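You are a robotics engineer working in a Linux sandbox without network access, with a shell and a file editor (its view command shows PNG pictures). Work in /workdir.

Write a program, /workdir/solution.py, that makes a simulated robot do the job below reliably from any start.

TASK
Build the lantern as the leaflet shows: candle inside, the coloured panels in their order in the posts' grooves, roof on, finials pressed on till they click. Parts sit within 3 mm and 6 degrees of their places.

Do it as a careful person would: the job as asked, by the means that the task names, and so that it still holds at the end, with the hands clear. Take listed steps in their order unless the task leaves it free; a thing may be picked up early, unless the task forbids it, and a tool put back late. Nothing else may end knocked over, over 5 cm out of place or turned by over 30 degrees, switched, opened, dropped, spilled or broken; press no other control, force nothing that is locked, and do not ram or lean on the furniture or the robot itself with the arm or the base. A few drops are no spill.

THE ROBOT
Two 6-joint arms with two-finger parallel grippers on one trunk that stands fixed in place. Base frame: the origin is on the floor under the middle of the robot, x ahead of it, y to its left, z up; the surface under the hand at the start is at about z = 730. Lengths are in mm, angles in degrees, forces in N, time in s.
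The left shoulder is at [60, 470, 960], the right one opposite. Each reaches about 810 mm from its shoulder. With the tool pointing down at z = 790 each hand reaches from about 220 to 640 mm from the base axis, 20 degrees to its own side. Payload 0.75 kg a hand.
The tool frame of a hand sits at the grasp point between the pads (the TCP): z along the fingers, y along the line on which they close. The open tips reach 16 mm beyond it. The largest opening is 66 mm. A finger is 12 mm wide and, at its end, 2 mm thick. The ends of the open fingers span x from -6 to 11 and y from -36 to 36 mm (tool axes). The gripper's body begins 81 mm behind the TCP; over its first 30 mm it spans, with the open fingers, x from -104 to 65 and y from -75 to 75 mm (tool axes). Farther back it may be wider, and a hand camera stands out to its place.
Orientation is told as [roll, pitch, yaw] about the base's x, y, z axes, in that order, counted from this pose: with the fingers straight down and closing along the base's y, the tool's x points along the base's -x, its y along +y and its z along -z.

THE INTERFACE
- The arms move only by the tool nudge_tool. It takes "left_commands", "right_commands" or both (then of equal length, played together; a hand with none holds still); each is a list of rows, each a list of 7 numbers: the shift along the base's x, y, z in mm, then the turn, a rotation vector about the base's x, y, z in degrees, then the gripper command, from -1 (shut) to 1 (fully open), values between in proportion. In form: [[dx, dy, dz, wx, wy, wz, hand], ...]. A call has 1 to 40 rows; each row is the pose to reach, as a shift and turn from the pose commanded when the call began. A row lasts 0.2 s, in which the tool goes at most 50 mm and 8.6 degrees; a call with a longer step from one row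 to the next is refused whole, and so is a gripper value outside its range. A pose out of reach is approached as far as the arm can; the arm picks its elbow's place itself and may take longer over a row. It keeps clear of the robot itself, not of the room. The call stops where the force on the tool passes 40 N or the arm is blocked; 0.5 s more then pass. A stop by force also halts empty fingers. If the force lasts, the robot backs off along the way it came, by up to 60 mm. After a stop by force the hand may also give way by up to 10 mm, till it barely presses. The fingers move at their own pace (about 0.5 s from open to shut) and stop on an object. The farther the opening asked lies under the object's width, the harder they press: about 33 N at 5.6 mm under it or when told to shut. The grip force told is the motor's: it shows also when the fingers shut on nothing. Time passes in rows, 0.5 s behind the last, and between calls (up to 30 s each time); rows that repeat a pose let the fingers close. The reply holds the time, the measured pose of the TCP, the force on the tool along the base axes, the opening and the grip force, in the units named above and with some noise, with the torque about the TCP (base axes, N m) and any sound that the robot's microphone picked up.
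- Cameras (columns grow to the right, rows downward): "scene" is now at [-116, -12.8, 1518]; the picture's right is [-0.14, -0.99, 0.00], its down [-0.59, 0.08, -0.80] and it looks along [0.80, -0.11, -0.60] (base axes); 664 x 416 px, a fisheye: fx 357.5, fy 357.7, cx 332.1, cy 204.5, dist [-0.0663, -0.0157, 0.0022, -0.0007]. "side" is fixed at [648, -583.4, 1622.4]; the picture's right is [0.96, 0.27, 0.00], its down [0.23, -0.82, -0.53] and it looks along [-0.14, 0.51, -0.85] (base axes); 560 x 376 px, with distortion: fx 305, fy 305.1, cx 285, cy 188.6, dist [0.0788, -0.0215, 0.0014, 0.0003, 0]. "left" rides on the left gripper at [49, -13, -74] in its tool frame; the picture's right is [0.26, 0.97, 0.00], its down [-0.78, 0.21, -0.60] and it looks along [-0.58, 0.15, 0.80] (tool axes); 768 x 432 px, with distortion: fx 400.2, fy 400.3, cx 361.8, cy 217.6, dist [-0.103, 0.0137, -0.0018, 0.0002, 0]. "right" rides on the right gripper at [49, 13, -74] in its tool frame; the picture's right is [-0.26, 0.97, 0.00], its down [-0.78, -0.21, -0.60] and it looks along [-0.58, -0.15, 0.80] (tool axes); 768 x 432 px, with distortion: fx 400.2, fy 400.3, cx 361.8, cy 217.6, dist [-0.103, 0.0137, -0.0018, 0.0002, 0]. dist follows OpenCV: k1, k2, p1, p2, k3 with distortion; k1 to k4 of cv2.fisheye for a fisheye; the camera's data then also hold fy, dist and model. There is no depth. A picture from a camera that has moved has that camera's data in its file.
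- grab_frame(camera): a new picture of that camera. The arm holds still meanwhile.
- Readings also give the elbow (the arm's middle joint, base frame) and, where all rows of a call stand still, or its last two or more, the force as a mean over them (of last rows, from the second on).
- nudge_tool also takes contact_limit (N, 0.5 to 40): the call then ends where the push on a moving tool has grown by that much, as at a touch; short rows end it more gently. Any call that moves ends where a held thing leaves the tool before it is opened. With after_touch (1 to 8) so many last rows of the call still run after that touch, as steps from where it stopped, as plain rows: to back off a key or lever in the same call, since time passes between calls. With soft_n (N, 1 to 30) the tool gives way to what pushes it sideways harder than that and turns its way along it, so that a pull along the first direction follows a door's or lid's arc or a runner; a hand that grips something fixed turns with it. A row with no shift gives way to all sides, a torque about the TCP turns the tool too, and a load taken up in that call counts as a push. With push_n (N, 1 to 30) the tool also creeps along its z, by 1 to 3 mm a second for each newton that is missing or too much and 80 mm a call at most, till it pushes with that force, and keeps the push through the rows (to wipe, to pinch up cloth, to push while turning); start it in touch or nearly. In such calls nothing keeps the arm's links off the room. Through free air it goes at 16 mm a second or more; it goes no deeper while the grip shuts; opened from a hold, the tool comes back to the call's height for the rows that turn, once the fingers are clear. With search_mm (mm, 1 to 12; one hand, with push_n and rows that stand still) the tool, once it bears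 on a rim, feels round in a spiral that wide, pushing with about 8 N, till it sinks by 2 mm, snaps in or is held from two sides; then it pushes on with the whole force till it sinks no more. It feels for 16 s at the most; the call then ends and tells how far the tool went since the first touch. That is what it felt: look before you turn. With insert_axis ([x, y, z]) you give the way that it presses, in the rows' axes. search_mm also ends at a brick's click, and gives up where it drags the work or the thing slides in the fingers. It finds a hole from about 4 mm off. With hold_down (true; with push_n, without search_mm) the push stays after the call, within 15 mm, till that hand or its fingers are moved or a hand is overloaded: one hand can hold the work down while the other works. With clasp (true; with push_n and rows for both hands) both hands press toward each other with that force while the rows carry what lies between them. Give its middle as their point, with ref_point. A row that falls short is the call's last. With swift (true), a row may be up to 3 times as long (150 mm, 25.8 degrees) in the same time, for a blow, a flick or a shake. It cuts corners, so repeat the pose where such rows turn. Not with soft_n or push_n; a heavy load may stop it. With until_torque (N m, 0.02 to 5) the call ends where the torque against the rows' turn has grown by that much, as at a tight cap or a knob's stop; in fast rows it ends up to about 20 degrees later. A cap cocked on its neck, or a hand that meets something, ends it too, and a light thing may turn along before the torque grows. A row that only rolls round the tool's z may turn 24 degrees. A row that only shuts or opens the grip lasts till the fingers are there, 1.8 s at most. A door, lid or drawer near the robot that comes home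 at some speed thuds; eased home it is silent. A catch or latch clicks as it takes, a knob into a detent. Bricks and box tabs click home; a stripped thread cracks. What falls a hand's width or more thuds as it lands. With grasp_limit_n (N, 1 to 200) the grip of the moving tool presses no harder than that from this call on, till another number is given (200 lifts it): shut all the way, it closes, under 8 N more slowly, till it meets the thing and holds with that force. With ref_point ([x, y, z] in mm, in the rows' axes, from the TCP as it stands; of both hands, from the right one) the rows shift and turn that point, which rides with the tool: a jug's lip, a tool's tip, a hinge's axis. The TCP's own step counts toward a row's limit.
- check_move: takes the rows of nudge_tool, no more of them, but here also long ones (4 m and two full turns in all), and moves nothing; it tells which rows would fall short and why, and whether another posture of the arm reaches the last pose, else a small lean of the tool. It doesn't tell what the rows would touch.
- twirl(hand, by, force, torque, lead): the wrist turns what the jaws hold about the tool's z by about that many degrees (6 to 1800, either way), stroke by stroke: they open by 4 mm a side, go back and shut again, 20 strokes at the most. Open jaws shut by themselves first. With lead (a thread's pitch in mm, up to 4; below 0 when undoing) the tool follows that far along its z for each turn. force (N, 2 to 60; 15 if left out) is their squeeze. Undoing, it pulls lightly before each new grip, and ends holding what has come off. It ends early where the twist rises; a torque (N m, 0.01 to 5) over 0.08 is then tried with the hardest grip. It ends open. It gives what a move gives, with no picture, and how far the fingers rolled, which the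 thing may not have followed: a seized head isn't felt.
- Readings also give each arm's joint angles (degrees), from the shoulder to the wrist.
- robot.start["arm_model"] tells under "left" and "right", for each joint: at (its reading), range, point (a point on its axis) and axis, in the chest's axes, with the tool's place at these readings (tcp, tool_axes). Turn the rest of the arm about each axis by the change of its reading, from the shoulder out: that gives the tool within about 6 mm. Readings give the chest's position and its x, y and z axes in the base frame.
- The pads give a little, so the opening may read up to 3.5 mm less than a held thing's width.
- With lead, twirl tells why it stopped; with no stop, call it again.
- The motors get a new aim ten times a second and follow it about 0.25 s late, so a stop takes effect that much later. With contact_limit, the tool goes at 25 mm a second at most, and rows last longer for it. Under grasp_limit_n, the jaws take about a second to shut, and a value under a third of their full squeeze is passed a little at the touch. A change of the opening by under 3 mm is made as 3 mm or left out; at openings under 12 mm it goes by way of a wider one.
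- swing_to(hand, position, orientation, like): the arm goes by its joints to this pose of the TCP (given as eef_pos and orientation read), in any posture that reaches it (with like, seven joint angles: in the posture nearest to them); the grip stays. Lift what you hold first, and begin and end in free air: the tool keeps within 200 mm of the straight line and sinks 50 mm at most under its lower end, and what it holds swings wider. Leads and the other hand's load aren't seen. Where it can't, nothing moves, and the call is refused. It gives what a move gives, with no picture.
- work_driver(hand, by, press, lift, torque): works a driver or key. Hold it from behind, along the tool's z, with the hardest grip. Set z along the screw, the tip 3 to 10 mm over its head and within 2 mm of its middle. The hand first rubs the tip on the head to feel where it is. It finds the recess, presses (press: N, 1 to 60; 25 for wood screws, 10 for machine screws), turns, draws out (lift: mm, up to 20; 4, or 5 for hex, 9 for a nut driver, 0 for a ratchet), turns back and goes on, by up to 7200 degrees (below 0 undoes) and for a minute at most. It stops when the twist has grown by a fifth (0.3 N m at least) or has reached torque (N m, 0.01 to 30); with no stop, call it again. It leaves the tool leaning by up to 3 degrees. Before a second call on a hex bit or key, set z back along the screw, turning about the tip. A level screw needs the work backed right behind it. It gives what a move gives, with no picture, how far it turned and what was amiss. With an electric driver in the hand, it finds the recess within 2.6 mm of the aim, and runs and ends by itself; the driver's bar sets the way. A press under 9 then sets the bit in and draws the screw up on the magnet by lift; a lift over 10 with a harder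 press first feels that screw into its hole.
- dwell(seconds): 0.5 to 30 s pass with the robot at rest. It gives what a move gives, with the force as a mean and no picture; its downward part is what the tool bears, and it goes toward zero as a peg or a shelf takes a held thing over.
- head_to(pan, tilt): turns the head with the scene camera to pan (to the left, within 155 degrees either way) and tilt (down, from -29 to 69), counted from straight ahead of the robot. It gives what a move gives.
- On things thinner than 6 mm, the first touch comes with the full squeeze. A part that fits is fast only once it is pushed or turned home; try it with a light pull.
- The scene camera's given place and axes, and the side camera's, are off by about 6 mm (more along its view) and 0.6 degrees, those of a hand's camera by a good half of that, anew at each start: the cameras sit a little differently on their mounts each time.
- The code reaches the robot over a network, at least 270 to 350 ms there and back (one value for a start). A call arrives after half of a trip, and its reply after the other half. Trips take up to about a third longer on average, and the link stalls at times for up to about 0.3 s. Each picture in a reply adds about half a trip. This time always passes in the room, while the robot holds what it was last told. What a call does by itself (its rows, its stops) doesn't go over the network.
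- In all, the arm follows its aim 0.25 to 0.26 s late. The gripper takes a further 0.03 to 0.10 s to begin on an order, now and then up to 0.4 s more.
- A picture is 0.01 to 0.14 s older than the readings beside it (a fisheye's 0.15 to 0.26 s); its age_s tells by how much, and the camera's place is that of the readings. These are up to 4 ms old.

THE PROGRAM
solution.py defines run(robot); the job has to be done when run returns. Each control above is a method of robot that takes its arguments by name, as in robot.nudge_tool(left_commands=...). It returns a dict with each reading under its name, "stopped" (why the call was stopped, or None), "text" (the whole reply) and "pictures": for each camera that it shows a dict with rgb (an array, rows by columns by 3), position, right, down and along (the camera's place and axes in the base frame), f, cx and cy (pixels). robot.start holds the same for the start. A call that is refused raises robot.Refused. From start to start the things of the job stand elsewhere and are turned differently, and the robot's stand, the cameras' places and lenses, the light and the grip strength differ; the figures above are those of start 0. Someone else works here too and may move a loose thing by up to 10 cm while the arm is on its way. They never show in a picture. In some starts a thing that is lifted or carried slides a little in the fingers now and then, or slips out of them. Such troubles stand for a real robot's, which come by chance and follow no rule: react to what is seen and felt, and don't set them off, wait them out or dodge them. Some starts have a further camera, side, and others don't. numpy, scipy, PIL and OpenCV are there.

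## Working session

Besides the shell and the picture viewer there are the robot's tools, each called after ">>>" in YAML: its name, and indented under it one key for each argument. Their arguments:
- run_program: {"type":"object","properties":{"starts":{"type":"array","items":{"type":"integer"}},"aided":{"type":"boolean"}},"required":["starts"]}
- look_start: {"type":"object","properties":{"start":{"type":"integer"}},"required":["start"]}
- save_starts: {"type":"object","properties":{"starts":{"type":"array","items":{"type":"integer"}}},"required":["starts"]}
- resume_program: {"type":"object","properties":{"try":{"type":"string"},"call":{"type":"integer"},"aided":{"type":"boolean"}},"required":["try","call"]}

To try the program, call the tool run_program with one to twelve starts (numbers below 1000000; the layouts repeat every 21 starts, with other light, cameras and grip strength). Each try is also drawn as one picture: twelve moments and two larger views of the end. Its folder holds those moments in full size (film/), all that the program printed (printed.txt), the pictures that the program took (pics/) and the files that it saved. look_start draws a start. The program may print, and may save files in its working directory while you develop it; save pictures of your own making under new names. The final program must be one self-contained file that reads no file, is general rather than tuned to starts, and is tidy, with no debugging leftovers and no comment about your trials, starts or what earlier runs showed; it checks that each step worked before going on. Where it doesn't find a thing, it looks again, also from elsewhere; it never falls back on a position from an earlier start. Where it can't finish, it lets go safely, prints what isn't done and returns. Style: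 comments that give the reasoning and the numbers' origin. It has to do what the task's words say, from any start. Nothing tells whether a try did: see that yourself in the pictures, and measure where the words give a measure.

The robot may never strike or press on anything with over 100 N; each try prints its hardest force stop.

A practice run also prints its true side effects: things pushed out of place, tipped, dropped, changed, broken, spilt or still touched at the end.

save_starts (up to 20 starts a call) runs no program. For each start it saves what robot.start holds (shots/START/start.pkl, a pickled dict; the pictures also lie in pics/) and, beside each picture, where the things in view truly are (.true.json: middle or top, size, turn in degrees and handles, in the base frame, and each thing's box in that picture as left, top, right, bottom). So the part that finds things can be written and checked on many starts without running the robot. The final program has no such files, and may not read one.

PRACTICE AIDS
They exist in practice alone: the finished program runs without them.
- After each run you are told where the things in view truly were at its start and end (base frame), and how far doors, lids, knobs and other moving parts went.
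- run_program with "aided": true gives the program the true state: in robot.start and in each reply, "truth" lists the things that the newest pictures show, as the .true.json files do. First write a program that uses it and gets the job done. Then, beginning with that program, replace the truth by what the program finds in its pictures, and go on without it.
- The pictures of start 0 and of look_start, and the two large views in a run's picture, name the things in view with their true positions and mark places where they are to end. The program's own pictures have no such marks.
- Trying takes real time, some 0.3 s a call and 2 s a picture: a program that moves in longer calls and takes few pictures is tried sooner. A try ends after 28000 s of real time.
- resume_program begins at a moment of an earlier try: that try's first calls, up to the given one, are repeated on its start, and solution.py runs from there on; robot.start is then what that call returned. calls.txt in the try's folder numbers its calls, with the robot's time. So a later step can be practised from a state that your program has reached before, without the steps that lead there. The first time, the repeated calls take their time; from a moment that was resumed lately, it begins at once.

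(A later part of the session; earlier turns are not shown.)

```bash
cd /workdir; cat src/p6_skills.py x2.py dev.py
```

```text
# ---------------------------------------------------------------------------
# Taking a part and setting it in
# ---------------------------------------------------------------------------

PADS = shift(2, 0, 10)   # the fingers' faces part toward their roots, so they grip 7 mm from their ends
STANDOFF = 45            # a grasp begins, and a release ends, this far back along the fingers
ROUND, SQUARE, FLAT = range(0, 360, 15), range(0, 360, 90), (0, 180)


class Kind:
    """How a kind of part is handled.

    width: between the pads. spots: where the pads may lie, the best first. yaws: the hand's turns there.
    feet: the points that go in first. entry: how high above its seat they meet their guides.
    slack: their play there, to each side. clear: how high the part must be to pass everything."""

    def __init__(self, width, spots, yaws, feet=((0, 0, 0),), entry=0, slack=0, clear=0):
        self.width, self.spots, self.yaws, self.feet = width, spots, yaws, np.array(feet, float)
        self.entry, self.slack, self.clear = entry, slack, max(entry, clear)
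        self.opening = min(width + 22, OPEN)


# The base is pinched between its middle hole and one side.
BASE = Kind(53, [(0, y, 20) for y in (-40.4, 40.4)] + [(x, 0, 20) for x in (-40.4, 40.4)], SQUARE)
HOLDER = Kind(48, [(0, 0, 26.5)], ROUND, entry=14.2, slack=2)
CANDLE = Kind(38, [(0, 0, 17)], ROUND, entry=7.4, slack=1.2)   # it has 2.3 mm, but is to stand in the middle
POST = Kind(18, [(0, 0, z) for z in (80, 95, 65, 50)], SQUARE, [(0, 0, -TENON)], TENON, 0.7)
PANEL = Kind(4, [(0, 0, 97), (0, 0, 105)], FLAT, [(-PANEL_HALF, 0, 0), (PANEL_HALF, 0, 0)], POST_TOP, 1, PIN_TOP)
ROOF = Kind(22, [(0, 0, 54.5)], ROUND, [(x, y, 0) for x, y in square(PITCH)], PIN_TOP - POST_TOP, 2.5)
FINIAL = Kind(17, [(0, 0, 13)], ROUND, entry=PIN_TOP - POST_TOP - ROOF_PLATE, slack=1.6)


class Seat:
    """Where a part belongs: place() tells it from the guides' latest poses.

    turns are those about the part's axis that leave it the same."""

    def __init__(self, place, turns, guides):
        self.place, self.turns, self.guides = place, turns, guides


def strain(T, sign):
    """How awkward a pose is: near the end of reach, with the wrist nearly straight or much twisted."""
    q = inverse(T, sign)
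    return (max(0, norm(wrist(T) - shoulder(sign)) - 560) / 30 + max(0, 35 - q[4]) / 15
            + (q[3] / 90) ** 2 + (q[5] / 150) ** 2)


def crowding(room, T):
    """A cost for lack of room round the hand at T and on its way there."""
    left = min(room.left(T @ shift(z=-back), floor=TABLE) for back in (0, STANDOFF / 2, STANDOFF))
    return np.inf if left < 1.5 else max(0, 15 - left) / 10


def plan_grasp(rig, part, seat):
    """The cost, the arm, the hand's pose on the part and the part's turn in its seat that suit both ends best."""
    kind, source, place, options = part.kind, part.world(), seat.place(), []
    for (rank, spot), yaw, lean in itertools.product(enumerate(kind.spots), kind.yaws, range(0, 61, 5)):
        grasp = hand_pose(spot, yaw, lean) @ inv(PADS)
        take = source @ grasp
        # The pads must close level, and toward the part's axis.
        if abs(take[2, 1]) < 0.2 and abs(grasp[:2, 1] @ (-spot[1], spot[0])) < 1:
            options += [(lean / 25 + rank / 8 + strain(take, arm.sign), arm, grasp) for arm in rig.arms
                        if reachable(take, arm.sign) and reachable(shift(z=20) @ take, arm.sign)]
    rooms = {arm: Room(rig, arm, kind.opening, [part], hands=False) for arm in rig.arms}
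    best = np.inf, None, None, None
    for cost, arm, grasp in sorted(options, key=lambda o: o[0]):
        if cost > best[0]:
            break
        cost += crowding(rooms[arm], source @ grasp)
        for spin in seat.turns if cost < best[0] else ():
            put = place @ turn(z=spin) @ grasp
            total = cost + strain(shift(z=kind.clear) @ put, arm.sign)
            if total < best[0] and all(reachable(shift(z=up) @ put, arm.sign) for up in (0, kind.clear + 15)):
                total += crowding(rooms[arm], put)
                if total < best[0]:
                    best = total, arm, grasp, spin
    return best


def grip(rig, arm, part, grasp):
    """Shut the fingers on the part, with the hand at grasp on it."""
    rig.travel(arm, part.world() @ grasp @ shift(z=-STANDOFF), part.kind.opening)
    part.doubt((1.5, 1.5, 0.3, 0.3, 0.3, 0.5))
    if rig.look(arm, part) == [False]:
        raise Trouble(f"the {part.name} is no longer where it was")
    for back, within in (STANDOFF - 10, 2), (12, 1.5), (0, 0.9):
        goal = part.world() @ grasp @ shift(z=-back)
        arm.follow(goal, 8)
        arm.settle(goal, within)
    local = inv(arm.world()) @ part.world()
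    arm.open(0)
    # The pads turn the part's faces onto theirs and centre it.
    local = PADS @ turn(*np.cross((local @ grasp)[:3, 1], (0, 1, 0)) / DEG) @ inv(PADS) @ local
    local = shift(y=-(local @ grasp @ PADS)[1, 3]) @ local
    part.put(arm, local, (1.5, 0.5, 1.5, 1, 1.5, 0.5), inv(local) @ PADS)
    check_grip(arm, part)


def check_grip(arm, part):
    if not part.kind.width - 3.7 < arm.opening < part.kind.width + 4:
        raise Trouble(f"the {part.name} is not in the fingers (they are {arm.opening} mm apart)")


def let_go(arm, part, parent):
    arm.follow(arm.world(), touching=True)   # takes the load off, so that the hand doesn't jump
    part.put(parent, inv(parent.world()) @ part.world() if parent else part.world(), (1, 1, 1.5, 1.5, 1.5, 1.5))
    arm.open(part.kind.opening - 4)
    arm.follow(arm.world() @ shift(z=-STANDOFF), 6, touching=True)


class Fitting:
    """One hand sets the part that it holds into its seat, while the other one watches."""

    def __init__(self, rig, arm, part, seat, spin):
        self.rig, self.arm, self.part, self.seat, self.spin = rig, arm, part, seat, spin
        self.kind, self.observer, self.watched_from = part.kind, rig.other(arm), None
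        # A turn is worth mending when it takes up half of the feet's play.
        self.angle = min(1.2, 0.45 * self.kind.slack / (norm(self.kind.feet[0, :2]) + 1) / DEG)

    def goal(self, up=0):
        return shift(z=up) @ self.seat.place() @ turn(z=self.spin)

    def tool(self, up):
        return self.goal(up) @ inv(self.part.local())

    def feet(self):
        """How far each foot is from its place in the seat."""
        return apply(self.part.world(), self.kind.feet) - apply(self.goal(), self.kind.feet)

    def height(self):
        return self.feet()[:, 2].max()

    def aside(self):
        return norm(self.feet()[:, :2], axis=1).max()

    def report(self, text):
        print('  ', text, 'off', offset(self.goal(), self.part.world()).round(2), 'h %.1f a %.1f' % (self.height(), self.aside()), 'F', self.arm.force, 'call', DEV['n'])

    def watch(self):
        """Bring the free hand to a place on its own side, across its last line of sight."""
        sign, last = self.observer.sign, self.watched_from

        def liking(yaw):
            wish = abs(yaw + 50 * sign) / 60 if last is None else 3 * abs(np.cos((yaw - last) * DEG))
            return wish + max(0, abs(yaw + 85 * sign) - 55) / 5

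        marks = apply(self.goal(self.kind.entry + 3), self.kind.feet)
        T = self.rig.viewpoint(self.observer, marks, 230, 25, liking, [self.part, *self.seat.guides[:1]])
        self.rig.travel(self.observer, T, OPEN)
        self.watched_from = heading(-T[:3, 0])

    def look(self, touched=False):
        """Measure the part against its guides. It may have slid along the pads or turned on them."""
        rig, part, pads = self.rig, self.part, inv(self.part.local()) @ PADS
        check_grip(self.arm, part)
        part.doubt(np.array((0.5, 0.1, 0.5, 0.3, 0.5, 0.1)) * (3 if touched else 1), pads)
        if touched:
            self.seat.guides[0].doubt((1, 1, 0, 0, 0, 0.7))
            for guide in self.seat.guides[1:]:
                guide.doubt((0.3, 0.3, 0.1, 0.7, 0.7, 0.5))
        view = rig.picture(self.observer)
        for guide in self.seat.guides:
            rig.see(view, guide)
        if not rig.see(view, part):
            part.doubt((5, 0.5, 5, 2, 6, 1), pads)
            if not rig.see(view, part):
                raise Trouble(f"the {part.name} is not seen in the fingers")
        if self.kind is not PANEL:   # a hand sees its panel only edge on
            rig.look(self.arm, *self.seat.guides, part)

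    def steer(self, down):
        """One step onto the line above the seat, and down by so much."""
        error = offset(self.part.world(), self.goal())
        error[2] = -down
        self.arm.correct(error, (self.arm.read @ self.part.local())[:3, 3], self.angle)

    def hover(self):
        """Come to 4 mm above the guides, always from above, so that the joints' friction is known."""
        arm, kind, tip = self.arm, self.kind, self.part.local
        arm.follow(self.tool(kind.clear + 10), 5)
        arm.settle(self.goal(kind.clear + 10), 1.5, tip=tip())
        if kind.clear > kind.entry:
            self.look()
            arm.settle(self.goal(kind.clear + 6), 1, tip=tip())
        arm.follow(self.tool(kind.entry + 4), 3)
        self.report('hover')
        self.look()
        self.report('seen')

    def peck(self):
        """Aim, and go down till the feet are in or the hand leans on them with a few newtons."""
        kind = self.kind
        for _ in range(10):
            if self.aside() < 0.55 * kind.slack and self.height() < kind.entry + 3.5:
                break
            self.steer(np.clip(self.height() - kind.entry - 2.5, -1, 1.5))
            self.report('aim')
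        unspent = 0
        while unspent < 4 and self.height() > kind.entry - 4:
            before = self.height()
            self.steer(3)
            unspent += 3 - min(before - self.height(), 3)
            self.report('push')

    def rub(self):
        """Spirals on the rim, each centred anew, since the soft wrist lets the tenon drift."""
        arm = self.arm
        for radius in 2, 3, 3, 4:
            if self.height() < self.kind.entry - 2.5:
                break
            centre = shift(*-self.feet()[0, :2], -0.5) @ forward(arm.aim, arm.sign)[0]
            arm.send([shift(*radius * (1 - k / 20) * circle(8)[k % 8]) @ centre for k in range(21)])
            self.report('rub')

    def enter(self):
        kind = self.kind
        self.rig.travel(self.arm, self.tool(kind.clear + 20))
        self.watch()
        self.look()
        for attempt in range(8):
            self.hover()
            if attempt % 2 == 0 and kind.slack <= 1:
                self.watch()
                self.look()
                self.report('second')
            mark(self.rig, 'above ' + self.part.name)
            self.peck()
            if kind is POST:
                self.rub()
            self.look(touched=True)
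            self.report('entered?')
            if self.height() < kind.entry - 2 and self.aside() < 4:
                return
            self.arm.follow(shift(z=10) @ self.arm.world(), 3, touching=True)
            self.look(touched=True)
        raise Trouble(f"the {self.part.name} did not go in")

    def lower(self):
        stride = 10
        while self.height() > 14:
            before = self.height()
            self.arm.follow(self.tool(max(before - stride, 8)), 3, touching=True)
            self.look(touched=True)
            self.report('down')
            if before - self.height() < 2:
                raise Trouble(f"the {self.part.name} sticks")
            stride = min(2 * stride, 35)
        self.arm.follow(shift(z=-self.height() - 2.5) @ self.arm.world(), 2, touching=True)
        self.report('seat')

    def press(self):
        for k in range(14):
            self.steer(3)
            self.report('press')
            if 'click' in self.rig.reply['text']:
                print(self.rig.reply['text'], self.rig.reply.keys())
                break
            if self.arm.force[2] > 30: break
        self.look(touched=True)
        self.report('pressed')
from scipy.optimize import linear_sum_assignment
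def setup(robot):
    rig = Rig(robot); S = {'lantern base': (BASE, base_shape), 'candle holder': (HOLDER, holder_shape), 'battery candle': (CANDLE, candle_shape), 'grooved post': (POST, post_shape), 'domed roof': (ROOF, roof_shape), 'brass finial': (FINIAL, finial_shape)}
    L, R = rig.arms
    for arm in rig.arms: rig.rest(arm)
    rig.call('head_to', pan=0, tilt=46); robot.grab_frame(camera='scene')
    for t in DEV['truth']:
        kind, sh = (S[t['name']][0], S[t['name']][1]()) if t['name'] in S else (PANEL, panel_shape(dict(red=RED, green=GREEN, blue=BLUE, yellow=BRASS)[t['name'].split()[0]]))
        name = t['name'].split()[0 if kind is PANEL else -1]; name += str(sum(p.name.startswith(name) for p in rig.parts))
        p = Part(rig.belief, name, kind, sh); T = true_pose(t)
        if 'base' in t['name']: T = shift(*T[:3, 3]) @ turn(z=(t['yaw'] + 45) % 90 - 45)
        p.put(None, T, (3, 3, 1, 2, .3, 2) if kind is PANEL else (3, 3, 2, 4, 4, 2) if kind in (HOLDER, CANDLE) else (3, 3, 1, .3, .3, 2)); p.known = True; rig.parts.append(p)
    base = named(rig, 'base')[0]
    for k, yaw in enumerate((15, 45)):
        rig.travel(R, rig.viewpoint(R, base.at(z=22), 260 - 50 * k, 10, lambda y: abs(y - yaw) / 30, [base]), OPEN)
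        v = rig.picture(R); rig.see(v, R, finger_edges(R.opening)); rig.see(v, base)
    z = base.at()[2]; goal = shift(315, -12, z)
    cost, arm, grasp, _ = plan_grasp(rig, base, Seat(lambda: goal, [0], []))
    print('  plan base', arm.side, cost, (grasp @ PADS)[:3, 3], tilt(grasp @ DOWN), heading(-grasp[:3, 0]))
    start = base.world(); grip(rig, arm, base, grasp); print('  opening', arm.opening)
    mid = shift(x=315 - start[0, 3]) @ start
    for G in tween(start, mid, 50) + tween(mid, goal, 50):
        arm.follow(G @ inv(base.local()), 10); print('  drag', offset(base.world(), G).round(1), arm.force, arm.opening)
    let_go(arm, base, None); base.put(None, shift(*base.at()[:2], z) @ turn(z=heading(base.world()[:3, 0])), (4, 4, .5, .2, .2, 3))
    for arm in R, L:
        for k, yaw in enumerate((30, 80)):
            rig.travel(arm, rig.viewpoint(arm, base.at(z=22), 240 - 40 * k, 10 + 10 * k, lambda y: abs(y + arm.sign * yaw) / 30, [base]), OPEN)
            v = rig.picture(arm); arm is L and rig.see(v, arm, finger_edges(arm.opening)); rig.see(v, base)
        rig.rest(arm)
    return rig
def named(rig, k): return [p for p in rig.parts if p.name.startswith(k)]
CORNERS = [(1, 1), (1, -1), (-1, -1), (-1, 1)]
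def fit_part(rig, parts, seats):
    base = named(rig, 'base')[0]; mark(rig, 'begin ' + parts[0].name); t = time.process_time()
    parts = [p for p in parts if not p.fitted]; seats = [s for s in seats if not any(p.fitted and p.kind is parts[0].kind and norm(p.at() - s.place()[:3, 3]) < 10 for p in rig.parts)]
    plans = [[plan_grasp(rig, p, s) for s in seats] for p in parts]; C = np.array([[min(p[0], 20) for p in row] for row in plans]); print(C)
    i, j = min(zip(*linear_sum_assignment(C)), key=lambda ij: C[ij]); part, seat = parts[i], seats[j]; cost, arm, grasp, spin = plans[i][j]
    print('  plan', part.name, arm.side, 'cost %.1f' % cost, 'lean %.0f' % tilt(grasp @ DOWN), 'height', (grasp @ PADS)[2, 3].round(), 'yaws', round(heading(-(part.world() @ grasp)[:3, 0])), round(heading(-(seat.place() @ turn(z=spin) @ grasp)[:3, 0])), '%.1fs' % (time.process_time() - t))
    yaw = heading(-(part.world() @ grasp)[:3, 0]) - (60 * np.sign(heading(-(part.world() @ grasp)[:3, 0])) if part.kind is PANEL else 0)
    rig.travel(arm, rig.viewpoint(arm, part.at(z=part.kind.spots[0][2] * .8), 200, 15, lambda y: abs(y - yaw) / 30, [part]), OPEN)
    part.doubt((2, 2, 0, 0, 0, 0))
    try:
        if not rig.look(arm, part, *[p for p in rig.parts if p is not part and not p.fitted and norm(p.at() - part.at()) < 100])[0]: raise Trouble('no longer')
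        grip(rig, arm, part, grasp)
    except Trouble as e:
        if 'no longer' not in str(e): raise
        rig.rest(arm); rig.robot.grab_frame(camera='scene')
        t = min([t for t in DEV['truth'] if part.name[:-1] in t['name']], key=lambda t: norm(t['centre'] - part.at())); print('MOVED', part.at(), t); part.put(None, true_pose(t), (3, 3, 2, 4, 4, 2)); return fit_part(rig, parts, seats)
    print('  opening', arm.opening, rig.reply[arm.side + '_finger_force'])
    arm.follow(shift(z=20) @ arm.world(), 4); check_grip(arm, part)
    f = Fitting(rig, arm, part, seat, spin); f.enter(); f.lower(); mark(rig, 'seated ' + part.name)
    if part.kind is FINIAL: f.press()
    let_go(arm, part, base); part.fitted = True; base.doubt((1, 1, 0, 0, 0, .7)); rig.look(rig.other(arm), base, part)
    if part.kind is POST: part.put(base, inv(base.world()) @ shift(*part.at()[:2], seat.place()[2, 3]) @ turn(z=heading(part.world()[:3, 0])), (.5, .5, .2, .2, .2, 1.5))
    print('  RESULT', part.name, offset(seat.place() @ turn(z=spin), part.world()).round(2), untwist(part.local()).round(1))
    rig.rest(arm); rig.rest(rig.other(arm))
def post_at(rig, c): base = named(rig, 'base')[0]; return min(named(rig, 'post'), key=lambda p: norm(p.at() - base.at(50 * c[0], 50 * c[1], 22)))
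def steps(rig):
    base, holder = named(rig, 'base')[0], named(rig, 'holder')[0]
    level = lambda p, yaw=None: shift(*p) @ pose(base.world()[:3, :3])
    yield lambda: fit_part(rig, [holder], [Seat(lambda: base.world() @ shift(z=BASE_TOP - HOLDER.entry), ROUND, [base])])
    yield lambda: fit_part(rig, named(rig, 'candle'), [Seat(lambda: level(holder.at(z=30.7 - CANDLE.entry)), ROUND, [base, holder])])
    for _ in range(4):
        yield lambda: fit_part(rig, named(rig, 'post'), [Seat(lambda c=c, k=k: base.world() @ shift(50 * c[0], 50 * c[1], BASE_TOP) @ turn(z=180 - 90 * k), [0], [base]) for k, c in enumerate(CORNERS)])
    for colour, k in ('blue', 3), ('green', 0), ('yellow', 1), ('red', 2):
        a, b = post_at(rig, CORNERS[k]), post_at(rig, CORNERS[(k + 1) % 4])
        def place():
            p, q = a.at(0, 4, POST_TOP), b.at(4, 0, POST_TOP); return shift(*(p + q) / 2 - (0, 0, POST_TOP)) @ turn(z=heading(q - p))
        yield lambda: fit_part(rig, named(rig, colour), [Seat(place, FLAT, [base, a, b])])
    posts = [post_at(rig, c) for c in CORNERS]
    yield lambda: fit_part(rig, named(rig, 'roof'), [Seat(lambda: level(np.mean([p.at(z=POST_TOP) for p in posts], 0)), SQUARE, [base, *posts])])
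    for p in posts:
        yield lambda: fit_part(rig, named(rig, 'finial'), [Seat(lambda: level(p.at(z=POST_TOP + ROOF_PLATE)), ROUND, [base, *named(rig, 'roof'), p])])
FROM = None; UPTO = 14
def main(robot):
    rig = resume(robot, *FROM[:2]) if FROM else setup(robot)
    for k, step in enumerate(steps(rig)):
        if FROM and k < FROM[2]: continue
        step()
        if k == UPTO: break
# ===== development hooks (not part of the final program) =====
import pickle, time, traceback, re
KINDS = dict(base='BASE', holder='HOLDER', candle='CANDLE', post='POST', roof='ROOF', finial='FINIAL', red='PANEL', green='PANEL', blue='PANEL', yellow='PANEL')
np.set_printoptions(suppress=True, linewidth=200, precision=2)
DEV = dict(calls=[], pics=[], marks=[], truth={}, n=0)
def strip(r): return {k: v for k, v in r.items() if k not in ('pictures', 'text', 'arm_model')}
class Recorder:
    def __init__(s, robot):
        s._r = robot; s.start = robot.start; s.Refused = robot.Refused; s.note(robot.start)
    def note(s, r):
        if r.get('truth'): DEV['truth'] = r['truth']
    def __getattr__(s, name):
        def call(**kw):
            DEV['n'] += 1
            r = getattr(s._r, name)(**kw); s.note(r)
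            DEV['calls'].append(dict(n=DEV['n'], name=name, kw=kw, r=strip(r)))
            if name == 'grab_frame': DEV['raw'] = r['pictures'][kw['camera']]; DEV['rawtruth'] = r.get('truth')
            extra = [l for l in r['text'].split('\n') if not l.startswith(('time', 'left', 'right', 'chest', 'head')) and name != 'grab_frame' and 'truth' not in l[:12]]
            if extra or r.get('stopped'): print('   [call %d]' % DEV['n'], r.get('stopped'), ' | '.join(extra)[:300])
            return r
        return call
class _Pk(pickle.Pickler):
    def persistent_id(s, o):
        if isinstance(o, Recorder): return 'robot'
        if isinstance(o, np.ndarray) and o.ndim == 3 and o.dtype == np.uint8: return 'rgb'
        if isinstance(o, type) and globals().get(o.__name__) is o and o.__module__ == Rig.__module__: return ('class', o.__name__)
        if isinstance(o, Shape): return ('shape', DEV['shapes'].get(id(o)))
class _Un(pickle.Unpickler):
    def persistent_load(s, k):
        if k == 'robot': return s.robot
        if k == 'rgb': return None
        return None if k[1] is None else eval(k[1])
    def find_class(s, m, n): return globals()[n] if n in globals() and not m.startswith(('numpy', 'builtins', 'collections')) else super().find_class(m, n)
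DEV['shapes'] = {}; DEV['keep'] = []
for _n in [n for n in list(globals()) if n.endswith('_shape') and n != 'hand_shape']:
    def _w(*a, _f=globals()[_n], _n=_n):
        s = _f(*a); DEV['shapes'][id(s)] = '%s(*%r)' % (_n, a); DEV['keep'].append(s); return s
    globals()[_n] = _w
def freeze(rig):
    import io; f = io.BytesIO(); _Pk(f).dump(rig); return f.getvalue()
def thaw(b, robot=None):
    import io; u = _Un(io.BytesIO(b)); u.robot = robot; return u.load()
def _hook():
    picture, see, match0 = Rig.picture, Rig.see, match
    def picture2(self, *a, **k):
        v = picture(self, *a, **k); raw = DEV['raw']
        v.log = dict(n=DEV['n'], state=freeze(self), png=cv2.imencode('.png', raw['rgb'])[1], meta={k: x for k, x in raw.items() if k != 'rgb'}, fits=[], truth=DEV.get('rawtruth'),
                     cam=[n for n, c in (('left', self.left.camera), ('right', self.right.camera)) if c is v.camera] or ['scene'])
        DEV['pics'].append(v.log); return v
    def match2(view, shape, expected, spread, *a, **k):
        t = time.process_time(); r = match0(view, shape, expected, spread, *a, **k)
        DEV['last'] = dict(expected=expected, spread=spread, T=r[0], info=r[1], found=r[2], surprise=r[3], more=r[4:], dt=time.process_time() - t,
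            uv0=view.pixels(apply(expected, view.edges(shape, expected)[0])).astype(np.float32), uv=view.pixels(apply(r[0], view.edges(shape, r[0])[0])).astype(np.float32))
        return r
    def see2(self, view, frame, *a, **k):
        DEV['last'] = None; r = see(self, view, frame, *a, **k); d = DEV['last']; name = getattr(frame, 'name', 'fingers')
        if d and hasattr(view, 'log'): view.log['fits'].append(dict(d, name=name, ok=r))
        if DEV.get('quiet'): return r
        if d: print('   pic %d %s: %s found %.2f surprise %.1f n %d move %s %s %.1fs' % (len(DEV['pics']) - 1, name, r, d['found'], d['surprise'], len(d['uv']), untwist(inv(d['expected']) @ d['T']).round(1), np.round(d['more'], 2), d['dt']))
        else: print('   pic %d %s: not in view' % (len(DEV['pics']) - 1, name))
        return r
    Rig.picture, Rig.see = picture2, see2; globals()['match'] = match2
_hook()
def mark(rig, text):
    DEV['marks'].append(dict(n=DEV['n'], text=text, state=freeze(rig))); print('== call %d t %.0f: %s' % (DEV['n'], rig.reply['time'], text))
def resume(robot, folder, n):
    m = [m for m in pickle.load(open('/workdir/runs/%s/log.pkl' % folder, 'rb'))['marks'] if m['n'] == n][-1]
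    rig = thaw(m['state']); rig.robot = robot; DEV['n'] = n; rig.reply = robot.start
    for arm in rig.arms: arm.refresh()
    for p in rig.parts:
        if p.kind: p.kind = globals()[KINDS[re.sub(r'\d', '', p.name)]]
    return rig
def run(robot):
    t = time.process_time()
    try: main(Recorder(robot))
    except Exception: traceback.print_exc(limit=-6, file=__import__('sys').stdout)
    pickle.dump({k: DEV[k] for k in ('calls', 'pics', 'marks')}, open('log.pkl', 'wb')); print('cpu %.0f s, %d pictures' % (time.process_time() - t, len(DEV['pics'])))
def true_pose(t):
    foot = t['foot_top_z'][0] + (TENON if 'post' in t['name'] else 0)
    return shift(*t['centre'][:2], foot) @ turn(z=t['yaw'])
```

```bash
cd /workdir; ls runs | tail -5; sed -n '/begin blue/,$p' runs/019_start0/printed.txt | cut -c1-220; cat show.py
```

```text
015_start0
016_start0
017_start0
018_start0
019_start0
== call 293 t 504: begin blue0
[[2.81]]
  plan blue0 right cost 2.8 lean 20 height 97.0 yaws 90 0 0.1s
   pic 69 blue0: True found 0.92 surprise 1.5 n 194 move [-1.4  1.6 -0.4  2.5  0.3 -0.3] [] 0.2s
   pic 69 red0: True found 0.94 surprise 1.6 n 167 move [-0.4  1.7  0.2  3.   0.1 -0.2] [] 0.1s
   pic 69 yellow0: True found 0.81 surprise 1.4 n 327 move [-0.9  1.3 -0.5  2.5  0.  -0.4] [] 0.2s
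   pic 69 green0: True found 0.91 surprise 1.3 n 147 move [0.2 0.3 0.1 2.6 0.1 0. ] [] 0.1s
   pic 70 blue0: True found 0.73 surprise 1.0 n 227 move [-0.3  0.6 -0.4  0.5 -0.  -0.1] [] 0.2s
  opening 3.0 32.8
   pic 71 base0: True found 0.85 surprise 1.2 n 119 move [ 1.9  0.3 -0.1 -0.1 -0.1  0.3] [] 0.1s
   pic 71 post0: True found 0.89 surprise 3.2 n 169 move [ 0.9 -0.7  0.7  0.   0.5  0.8] [] 0.1s
   pic 71 post3: True found 0.81 surprise 2.4 n 368 move [-0.6 -0.4  0.4 -0.1 -0.  -1.1] [] 0.2s
   pic 71 blue0: True found 0.88 surprise 1.0 n 290 move [-0.9  0.9 -0.6  0.3  0.3  0.4] [] 0.2s
   pic 72 base0: True found 0.81 surprise 0.8 n 123 move [ 0.1 -0.2  0.  -0.1 -0.   0. ] [] 0.0s
   pic 72 post0: True found 0.87 surprise 1.1 n 170 move [ 0.3  0.3 -0.1 -0.1  0.1  0.1] [] 0.0s
   pic 72 post3: True found 0.79 surprise 1.2 n 368 move [-0.1 -0.   0.1 -0.1 -0.  -0.1] [] 0.1s
   pic 72 blue0: True found 0.89 surprise 1.1 n 320 move [ 0.2 -0.2  0.4  0.1  0.2 -0.1] [] 0.2s
   hover off [  1.32  -0.52 118.78  -0.05  -0.17   0.01] h 118.9 a 1.4 F [ 4.9 16.   2.4] call 317
   pic 73 base0: True found 0.79 surprise 0.7 n 126 move [ 0.1 -0.1 -0.  -0.  -0.  -0. ] [] 0.0s
   pic 73 post0: True found 0.86 surprise 1.0 n 172 move [ 0.2  0.2 -0.  -0.1  0.1  0. ] [] 0.0s
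   pic 73 post3: True found 0.81 surprise 0.5 n 354 move [ 0.  -0.1  0.  -0.  -0.   0. ] [] 0.1s
   pic 73 blue0: True found 0.84 surprise 1.0 n 307 move [ 0.7 -0.5 -0.1 -0.1 -0.1 -0.1] [] 0.2s
   seen off [  0.45   0.18 118.73   0.04  -0.02  -0.24] h 118.7 a 0.6 F [ 4.9 16.   2.4] call 318
   pic 74 base0: True found 0.77 surprise 1.3 n 177 move [ 0.3 -0.7  0.9 -0.2  0.1  0.2] [] 0.2s
   pic 74 post0: True found 0.75 surprise 2.7 n 361 move [-0.6  0.1  0.9  0.2 -0.   0. ] [] 0.1s
   pic 74 post3: True found 0.91 surprise 1.8 n 189 move [-0.3  0.4 -0.2  0.1  0.1 -0.3] [] 0.1s
   pic 74 blue0: True found 0.81 surprise 1.2 n 311 move [ 0.2  0.4 -0.1  0.1 -0.3 -0.2] [] 0.1s
   second off [  0.49  -0.41 120.51   0.18   0.25  -0.04] h 120.7 a 0.7 F [1.7 8.8 0.9] call 321
== call 321 t 560: above blue0
   aim off [ -0.58   0.52 119.51   0.36   0.24  -0.28] h 119.7 a 0.9 F [ 4.5 13.   2.3] call 322
   aim off [ -0.69   0.23 117.71   0.27   0.25  -0.12] h 117.9 a 0.8 F [ 4.2 14.2  1.4] call 323
   aim off [ -0.49  -0.18 116.71   0.27   0.25  -0.13] h 116.9 a 0.6 F [ 4.1 14.2  1.9] call 324
   aim off [  0.31  -0.48 117.01   0.27   0.25  -0.23] h 117.2 a 0.7 F [ 0.7  4.6 -0.4] call 325
   aim off [  0.43   0.27 116.91   0.46   0.24  -0.26] h 117.1 a 0.6 F [ 4.6 12.7  2.9] call 326
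   aim off [  0.02   0.19 116.61   0.36   0.24  -0.29] h 116.8 a 0.4 F [ 3.4 12.8  2.2] call 327
   push off [ -0.18  -0.21 113.31   0.27   0.25  -0.04] h 113.5 a 0.3 F [ 4.6 14.7  3. ] call 328
   push off [  0.23   0.25 111.11   0.37   0.24  -0.02] h 111.3 a 0.4 F [ 3.9 13.6  2.8] call 329
   push off [ -0.46  -0.65 107.22   0.27   0.34  -0.27] h 107.5 a 1.0 F [ 5.  13.3  1.4] call 330
   pic 75 base0: True found 0.78 surprise 0.5 n 181 move [-0.1  0.  -0.  -0.   0.   0.1] [] 0.2s
   pic 75 post0: True found 0.77 surprise 0.6 n 329 move [ 0.2  0.1 -0.1  0.2  0.1 -0.1] [] 0.2s
   pic 75 post3: True found 0.91 surprise 1.2 n 185 move [-0.1  0.4 -0.  -0.1  0.1 -0.5] [] 0.1s
   pic 75 blue0: True found 0.80 surprise 1.0 n 299 move [ 0.4 -0.   0.1  0.2 -0.1 -0.4] [] 0.1s
   entered? off [ -0.53  -0.26 107.31   0.07   0.4   -0.61] h 107.6 a 0.9 F [ 5.  13.3  1.4] call 331
   pic 76 base0: True found 0.83 surprise 0.4 n 183 move [ 0. -0.  0. -0.  0. -0.] [] 0.2s
   pic 76 post0: True found 0.79 surprise 0.4 n 318 move [ 0.1  0.  -0.   0.2  0.   0. ] [] 0.1s
   pic 76 post3: True found 0.91 surprise 0.7 n 187 move [ 0.1  0.3  0.   0.1 -0.  -0.1] [] 0.1s
   pic 76 blue0: True found 0.82 surprise 0.3 n 288 move [-0.4 -0.3 -0.1 -0.1  0.1 -0. ] [] 0.1s
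   down off [ 0.6   0.97 99.53  0.47 -0.08 -0.33] h 99.6 a 1.4 F [ 4.6 14.2  2.2] call 333
   pic 77 base0: True found 0.78 surprise 0.2 n 183 move [-0.1  0.  -0.  -0.  -0.   0. ] [] 0.2s
   pic 77 post0: True found 0.79 surprise 0.3 n 294 move [-0.   0.   0.1 -0.1  0.   0. ] [] 0.1s
   pic 77 post3: True found 0.93 surprise 0.5 n 186 move [ 0.   0.2  0.   0.1 -0.  -0.1] [] 0.1s
   pic 77 blue0: True found 0.82 surprise 0.4 n 286 move [-0.1 -0.   0.5  0.  -0.1  0.1] [] 0.1s
   down off [-0.51  0.06 81.45  0.34 -0.1  -0.11] h 81.5 a 0.5 F [0.4 1.9 1.1] call 335
   pic 78 base0: True found 0.74 surprise 0.6 n 162 move [ 0.4  0.1 -0.  -0.  -0.   0. ] [] 0.2s
   pic 78 post0: True found 0.84 surprise 0.7 n 260 move [-0.1 -0.  -0.1  0.2  0.2  0.1] [] 0.1s
   pic 78 post3: True found 0.90 surprise 0.4 n 185 move [ 0.1  0.1 -0.1  0.  -0.   0.1] [] 0.1s
   pic 78 blue0: True found 0.80 surprise 1.0 n 250 move [-0.8 -0.2 -0.5  0.1  0.4  0.3] [] 0.1s
   down off [ 0.43  1.14 53.04  0.73 -0.52 -0.2 ] h 53.5 a 1.4 F [1.6 2.1 2.9] call 337
   pic 79 base0: True found 0.73 surprise 0.4 n 155 move [-0.1 -0.1  0.1 -0.   0.   0.1] [] 0.2s
   pic 79 post0: True found 0.80 surprise 1.7 n 225 move [ 0.4  0.2  0.1 -0.5  0.1 -0.5] [] 0.1s
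   pic 79 post3: True found 0.91 surprise 1.8 n 184 move [-0.1  0.3  0.  -0.7  0.   0.8] [] 0.1s
   pic 79 blue0: True found 0.87 surprise 0.9 n 211 move [ 0.2  0.1  0.2 -0.2 -0.1  0.3] [] 0.1s
   down off [-0.05  0.57 24.64  0.77 -0.23  0.45] h 24.8 a 0.9 F [0.3 0.4 2.2] call 339
   pic 80 base0: True found 0.73 surprise 0.3 n 156 move [-0.2  0.1  0.1 -0.   0.   0.1] [] 0.2s
   pic 80 post0: True found 0.73 surprise 1.3 n 201 move [-0.2 -0.2  0.1  0.1  0.6  0.2] [] 0.1s
   pic 80 post3: True found 0.91 surprise 2.5 n 175 move [-0.   0.6  0.2 -1.2 -0.1  0.1] [] 0.1s
   pic 80 blue0: True found 0.87 surprise 0.9 n 196 move [-0.  -1.1 -0.4 -0.5 -0.   0.3] [] 0.1s
   down off [ 0.17  2.   12.89  1.03 -0.11  1.24] h 13.0 a 3.0 F [-3.5 -9.  -0.1] call 341
   seat off [-0.08  2.01  1.93  1.57 -0.27  1.2 ] h 2.1 a 2.9 F [1.5 4.7 1.9] call 342
== call 342 t 593: seated blue0
   pic 81 base0: True found 0.71 surprise 0.5 n 156 move [ 0.3 -0.3  0.  -0.  -0.  -0.1] [] 0.2s
   pic 81 blue0: True found 0.94 surprise 1.7 n 193 move [ 0.8 -0.7 -0.9  1.5 -0.3  1.2] [] 0.1s
  RESULT blue0 [-0.92  1.59 -1.25  0.01 -0.02  2.  ] [  -1.6   47.6   21.3    0.1    0.  -179.6]
== call 348 t 608: begin green0
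[[1.22]]
  plan green0 right cost 1.2 lean 15 height 105.0 yaws 91 91 0.1s
   pic 82 green0: True found 0.94 surprise 1.7 n 200 move [-1.4 -0.2  0.   1.1  0.   0. ] [] 0.2s
   pic 82 red0: True found 0.84 surprise 2.3 n 363 move [-0.9 -2.  -0.1 -0.1  0.1  0.2] [] 0.2s
   pic 83 green0: True found 0.66 surprise 1.8 n 205 move [-0.  -3.5 -0.  -0.6  0.  -0. ] [] 0.2s
  opening 2.8 33.1
   pic 84 base0: not in view
   pic 84 post3: False found 0.90 surprise 5.5 n 207 move [ 0.7 -1.2 -0.7  1.6 -0.7  0.8] [] 0.2s
   pic 84 post1: True found 0.77 surprise 1.2 n 369 move [-0.6 -0.1 -0.1 -0.2 -0.2 -0.8] [] 0.1s
   pic 84 green0: True found 0.85 surprise 1.2 n 230 move [-1.2 -0.  -1.1  0.1  0.1 -0.5] [] 0.1s
   pic 85 base0: not in view
   pic 85 post3: False found 0.89 surprise 6.9 n 210 move [ 1.3 -1.6 -0.4  1.7 -0.7  0.8] [] 0.2s
   pic 85 post1: True found 0.77 surprise 0.8 n 362 move [-0.3 -0.  -0.2  0.1 -0.   0. ] [] 0.1s
   pic 85 green0: True found 0.88 surprise 2.5 n 268 move [ 0.6 -0.6 -1.2  0.  -0.2  0. ] [] 0.1s
   hover off [  0.21   0.28 118.34  -0.16   0.27   0.26] h 118.5 a 0.5 F [ 7.6 10.8  1.5] call 372
   pic 86 base0: not in view
   pic 86 post3: False found 0.89 surprise 6.9 n 213 move [ 1.2 -1.5 -0.5  1.7 -0.7  0.7] [] 0.2s
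   pic 86 post1: True found 0.77 surprise 2.2 n 348 move [-0.5  0.3  0.1  0.  -0.1 -0. ] [] 0.1s
   pic 86 green0: True found 0.85 surprise 2.1 n 306 move [-1.   0.1  1.  -0.1  0.2  0.3] [] 0.1s
   seen off [  0.25   1.39 119.37   0.03   0.36   0.5 ] h 119.4 a 1.5 F [ 7.6 10.8  1.5] call 373
   pic 87 base0: True found 0.86 surprise 1.2 n 147 move [-0.3 -0.6  0.8 -0.1  0.2  0.1] [] 0.2s
   pic 87 post3: False found 0.69 surprise 7.8 n 179 move [ 1.2 -0.5 -0.3  1.9 -0.3  0.7] [] 0.1s
   pic 87 post1: True found 0.84 surprise 4.0 n 336 move [ 0.8  0.6  1.1  0.  -0.3 -0.2] [] 0.1s
   pic 87 green0: True found 0.90 surprise 2.1 n 311 move [ 0.6 -0.1 -0.7 -0.2 -0.2  0.5] [] 0.1s
   second off [  0.69  -0.55 119.94   0.01   0.38   1.33] h 120.0 a 1.8 F [5.4 6.9 1.5] call 375
== call 375 t 658: above green0
   aim off [ -0.33   0.7  116.85  -0.24   0.02  -0.2 ] h 117.0 a 0.9 F [6.6 6.6 0.5] call 376
   aim off [ -0.33   0.69 116.94  -0.24  -0.08  -0.23] h 117.1 a 0.9 F [5.7 7.  1. ] call 377
   aim off [  0.26  -0.8  115.75  -0.33   0.02  -0.21] h 116.0 a 0.9 F [6.4 9.5 1.9] call 378
   aim off [  0.26  -0.9  115.95  -0.33   0.02  -0.21] h 116.2 a 1.0 F [4.3 7.2 0.2] call 379
   aim off [ -0.34  -0.42 116.44  -0.34  -0.08  -0.23] h 116.7 a 0.7 F [ 2.1  2.2 -0.3] call 380
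   aim off [ -0.03  -0.71 116.74  -0.24  -0.08  -0.24] h 116.9 a 0.7 F [2.1 3.1 0.1] call 381
   aim off [  0.58  -0.11 116.44  -0.14  -0.18  -0.27] h 116.6 a 0.8 F [7.  9.8 2.2] call 382
   aim off [ -0.22   0.68 116.54  -0.14  -0.18  -0.27] h 116.7 a 0.8 F [ 3.8  3.3 -1.4] call 383
   aim off [ -0.22   0.68 116.84  -0.14  -0.18  -0.26] h 117.0 a 0.8 F [ 1.4  2.5 -1.2] call 384
   aim off [  0.39   0.49 117.14  -0.04  -0.18  -0.27] h 117.2 a 0.8 F [ 2.6  3.9 -1.9] call 385
   push off [ -0.41   0.68 116.54  -0.04  -0.18  -0.27] h 116.6 a 0.9 F [6.4 8.4 2.8] call 386
   push off [  0.09  -0.32 113.44  -0.14  -0.18  -0.28] h 113.6 a 0.4 F [ 7.5 10.3  2.5] call 387
   push off [ -0.41  -0.84 109.83  -0.24  -0.17  -0.3 ] h 110.0 a 1.1 F [7.8 9.6 0.9] call 388
   pic 88 base0: True found 0.85 surprise 0.7 n 148 move [-0.2  0.  -0.1 -0.   0.  -0.1] [] 0.2s
   pic 88 post3: True found 0.68 surprise 3.8 n 179 move [ 0.9 -0.1 -0.7  2.2  0.   0.6] [] 0.1s
   pic 88 post1: True found 0.83 surprise 1.9 n 323 move [ 0.2 -0.1 -0.  -0.3 -1.2 -0.3] [] 0.1s
   pic 88 green0: True found 0.85 surprise 0.6 n 307 move [-0.6 -0.3  0.2 -0.  -0.   0.1] [] 0.1s
   entered? off [  0.19  -1.43 110.24  -0.14  -0.16  -0.13] h 110.4 a 1.5 F [7.8 9.6 0.9] call 389
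   pic 89 base0: True found 0.88 surprise 0.6 n 150 move [-0.  -0.1  0.  -0.   0.1 -0. ] [] 0.2s
   pic 89 post3: True found 0.75 surprise 1.4 n 178 move [ 0.6  0.4 -0.4  0.  -0.   0.5] [] 0.1s
   pic 89 post1: True found 0.83 surprise 0.9 n 319 move [ 0.2 -0.1 -0.  -0.3 -0.4 -0.3] [] 0.2s
   pic 89 green0: True found 0.85 surprise 0.9 n 300 move [ 0.7 -0.2 -1.3 -0.1 -0.2  0.1] [] 0.1s
   down off [  0.71  -0.27 103.02  -0.2   -0.16   0.2 ] h 103.2 a 0.9 F [1.  1.2 2.5] call 391
   pic 90 base0: True found 0.83 surprise 0.5 n 151 move [ 0.2  0.1  0.1 -0.   0.   0. ] [] 0.2s
   pic 90 post3: True found 0.74 surprise 1.0 n 175 move [ 0.5  0.4 -0.2  0.1 -0.1  0.3] [] 0.1s
   pic 90 post1: True found 0.83 surprise 0.2 n 297 move [ 0.   0.  -0.  -0.1 -0.  -0.1] [] 0.1s
   pic 90 green0: True found 0.83 surprise 1.2 n 294 move [-0.7  0.3  1.6  0.1  0.2 -0.2] [] 0.1s
   down off [ 0.52  0.69 87.26  0.17 -0.25  0.5 ] h 87.4 a 1.1 F [1.  2.5 2.9] call 393
   pic 91 base0: True found 0.77 surprise 0.4 n 137 move [ 0.   0.1  0.1  0.   0.  -0.1] [] 0.1s
   pic 91 post3: True found 0.63 surprise 1.3 n 178 move [ 0.5  0.4 -0.1  0.1  0.6  0.1] [] 0.1s
   pic 91 post1: True found 0.81 surprise 2.4 n 272 move [-0.2  0.   0.  -0.4 -1.7  0.1] [] 0.1s
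   pic 91 green0: True found 0.78 surprise 1.3 n 280 move [-0.1  0.1 -0.   0.2  0.1 -0.5] [] 0.1s
   down off [ 0.93  2.11 56.08  0.5  -0.4  -0.51] h 56.5 a 2.5 F [1.3 1.6 1.9] call 395
   pic 92 base0: True found 0.74 surprise 0.9 n 130 move [ 0.2 -0.6  0.2 -0.   0.  -0.2] [] 0.1s
   pic 92 post3: True found 0.70 surprise 1.3 n 180 move [ 0.4  0.3 -0.2  0.1 -0.8 -0.3] [] 0.1s
   pic 92 post1: True found 0.75 surprise 4.6 n 268 move [-0.4 -0.1  0.7  0.8 -2.  -0. ] [] 0.1s
   pic 92 green0: True found 0.83 surprise 0.6 n 255 move [-0.5  0.7 -0.2  0.2  0.2 -0. ] [] 0.1s
   down off [-1.5   3.39 26.39  0.59 -0.2   0.75] h 26.9 a 4.0 F [-0.7 -0.3  2. ] call 397
   pic 93 base0: True found 0.72 surprise 0.8 n 133 move [ 0.1 -0.6 -0.   0.   0.  -0.3] [] 0.2s
   pic 93 post3: True found 0.69 surprise 4.2 n 181 move [ 0.4  0.  -0.1  2.9  0.1  0.3] [] 0.1s
   pic 93 post1: True found 0.81 surprise 2.4 n 241 move [-0.2  0.1  0.2 -0.9 -1.1  0.1] [] 0.1s
   pic 93 green0: True found 0.85 surprise 0.6 n 247 move [-0.2 -0.5 -0.8 -0.3  0.1  0.1] [] 0.1s
   down off [-0.77  2.13 14.5   0.89 -0.04  1.77] h 15.2 a 3.0 F [1.4 3.5 4.2] call 399
   pic 94 base0: True found 0.71 surprise 0.4 n 136 move [-0.2 -0.2  0.  -0.   0.  -0.1] [] 0.2s
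   pic 94 post3: True found 0.80 surprise 1.9 n 179 move [ 0.4  0.3  0.   1.4 -0.1  0.1] [] 0.1s
   pic 94 post1: True found 0.81 surprise 1.0 n 245 move [-0.1 -0.  -0.1 -0.7 -0.3  0.1] [] 0.1s
   pic 94 green0: True found 0.84 surprise 0.5 n 245 move [-0.1  0.6  0.4  0.3  0.1 -0.1] [] 0.1s
   down off [ 0.69  1.5  13.79  0.68 -0.49  1.44] h 14.3 a 2.4 F [-2.7 -3.7  1.5] call 401
Traceback (most recent call last):
  File "solution.py", line 1232, in run
    try: main(Recorder(robot))
         ~~~~^^^^^^^^^^^^^^^^^
  File "solution.py", line 1316, in main
    step()
    ~~~~^^
  File "solution.py", line 1306, in <lambda>
    yield lambda: fit_part(rig, named(rig, colour), [Seat(place, FLAT, [base, a, b])])
                  ~~~~~~~~^^^^^^^^^^^^^^^^^^^^^^^^^^^^^^^^^^^^^^^^^^^^^^^^^^^^^^^^^^^^
  File "solution.py", line 1288, in fit_part
    f = Fitting(rig, arm, part, seat, spin); f.enter(); f.lower(); mark(rig, 'seated ' + part.name)
                                                        ~~~~~~~^^
  File "solution.py", line 1143, in lower
    raise Trouble(f"the {self.part.name} sticks")
<run_path>.Trouble: the green0 sticks
cpu 57 s, 95 pictures
"show.py run i j k ... [-b x0,y0,x1,y1] [-k scale] [-n cols] [-r raw]"
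import sys,glob,pickle,numpy as np,cv2
from tl import sheet
def load(run): return pickle.load(open(glob.glob(f'/workdir/runs/{run}*/log.pkl')[0],'rb'))
def rgb(p): return cv2.imdecode(p['png'],1)
def draw(p,i='',k=1,box=None,raw=False,gamma=.7,exp=True):
    im=rgb(p); h,w=im.shape[:2]; hand=p['cam'][0]!='scene'
    f=(lambda uv:[w-1,h-1]-uv) if hand else (lambda uv:uv)
    if hand: im=im[::-1,::-1]
    if box=='auto':
        U=np.vstack([f(d['uv']) for d in p['fits'] if d['name']!='fingers']); box=(*np.maximum(U.min(0)-20,0).astype(int),*np.minimum(U.max(0)+20,[w,h]).astype(int))
    box=box or (0,0,w,h)
    im=cv2.resize((255*(im[box[1]:box[3],box[0]:box[2]]/255.)**gamma).astype(np.uint8),None,fx=k,fy=k,interpolation=cv2.INTER_CUBIC if k>=1 else cv2.INTER_AREA)
    for d in [] if raw else p['fits']:
        for key,c in ([('uv0',(0,120,255))] if exp and not d['ok'] else [])+[('uv',(0,255,0) if d['ok'] else (255,0,0))]:
            for u,v in (f(d[key])-box[:2]+.5)*k: cv2.circle(im,(int(u*16),int(v*16)),10,c,-1,cv2.LINE_AA,4)
    cv2.putText(im,f"{i} c{p['n']} {p['cam'][0]}",(4,14),0,.5,(0,255,255)); return im
if __name__=='__main__':
    import argparse; a=argparse.ArgumentParser(); a.add_argument('run'); a.add_argument('i',nargs='+',type=int); a.add_argument('-b'); a.add_argument('-k',type=float,default=1); a.add_argument('-n',type=int,default=2); a.add_argument('-r',action='store_true'); a.add_argument('-o',default='a'); a=a.parse_args()
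    P=load(a.run)['pics']; box=a.b if a.b in(None,'auto') else tuple(map(int,a.b.split(',')))
    sheet([draw(P[i],i,a.k,box,a.r) for i in a.i],min(a.n,len(a.i)),f'/workdir/v/{a.o}.png')
```

```bash
cd /workdir; python show.py 019 81 87 91 94 -n 2; ls runs/019_start0 runs/019_start0/film
```

```text
runs/019_start0:
calls.txt
film
film.png
log.pkl
pics
printed.txt
solution.py

runs/019_start0/film:
00_0s.png
01_19s.png
02_55s.png
03_85s.png
04_128s.png
05_165s.png
06_230s.png
07_289s.png
08_402s.png
09_499s.png
10_658s.png
11_695s.png
```

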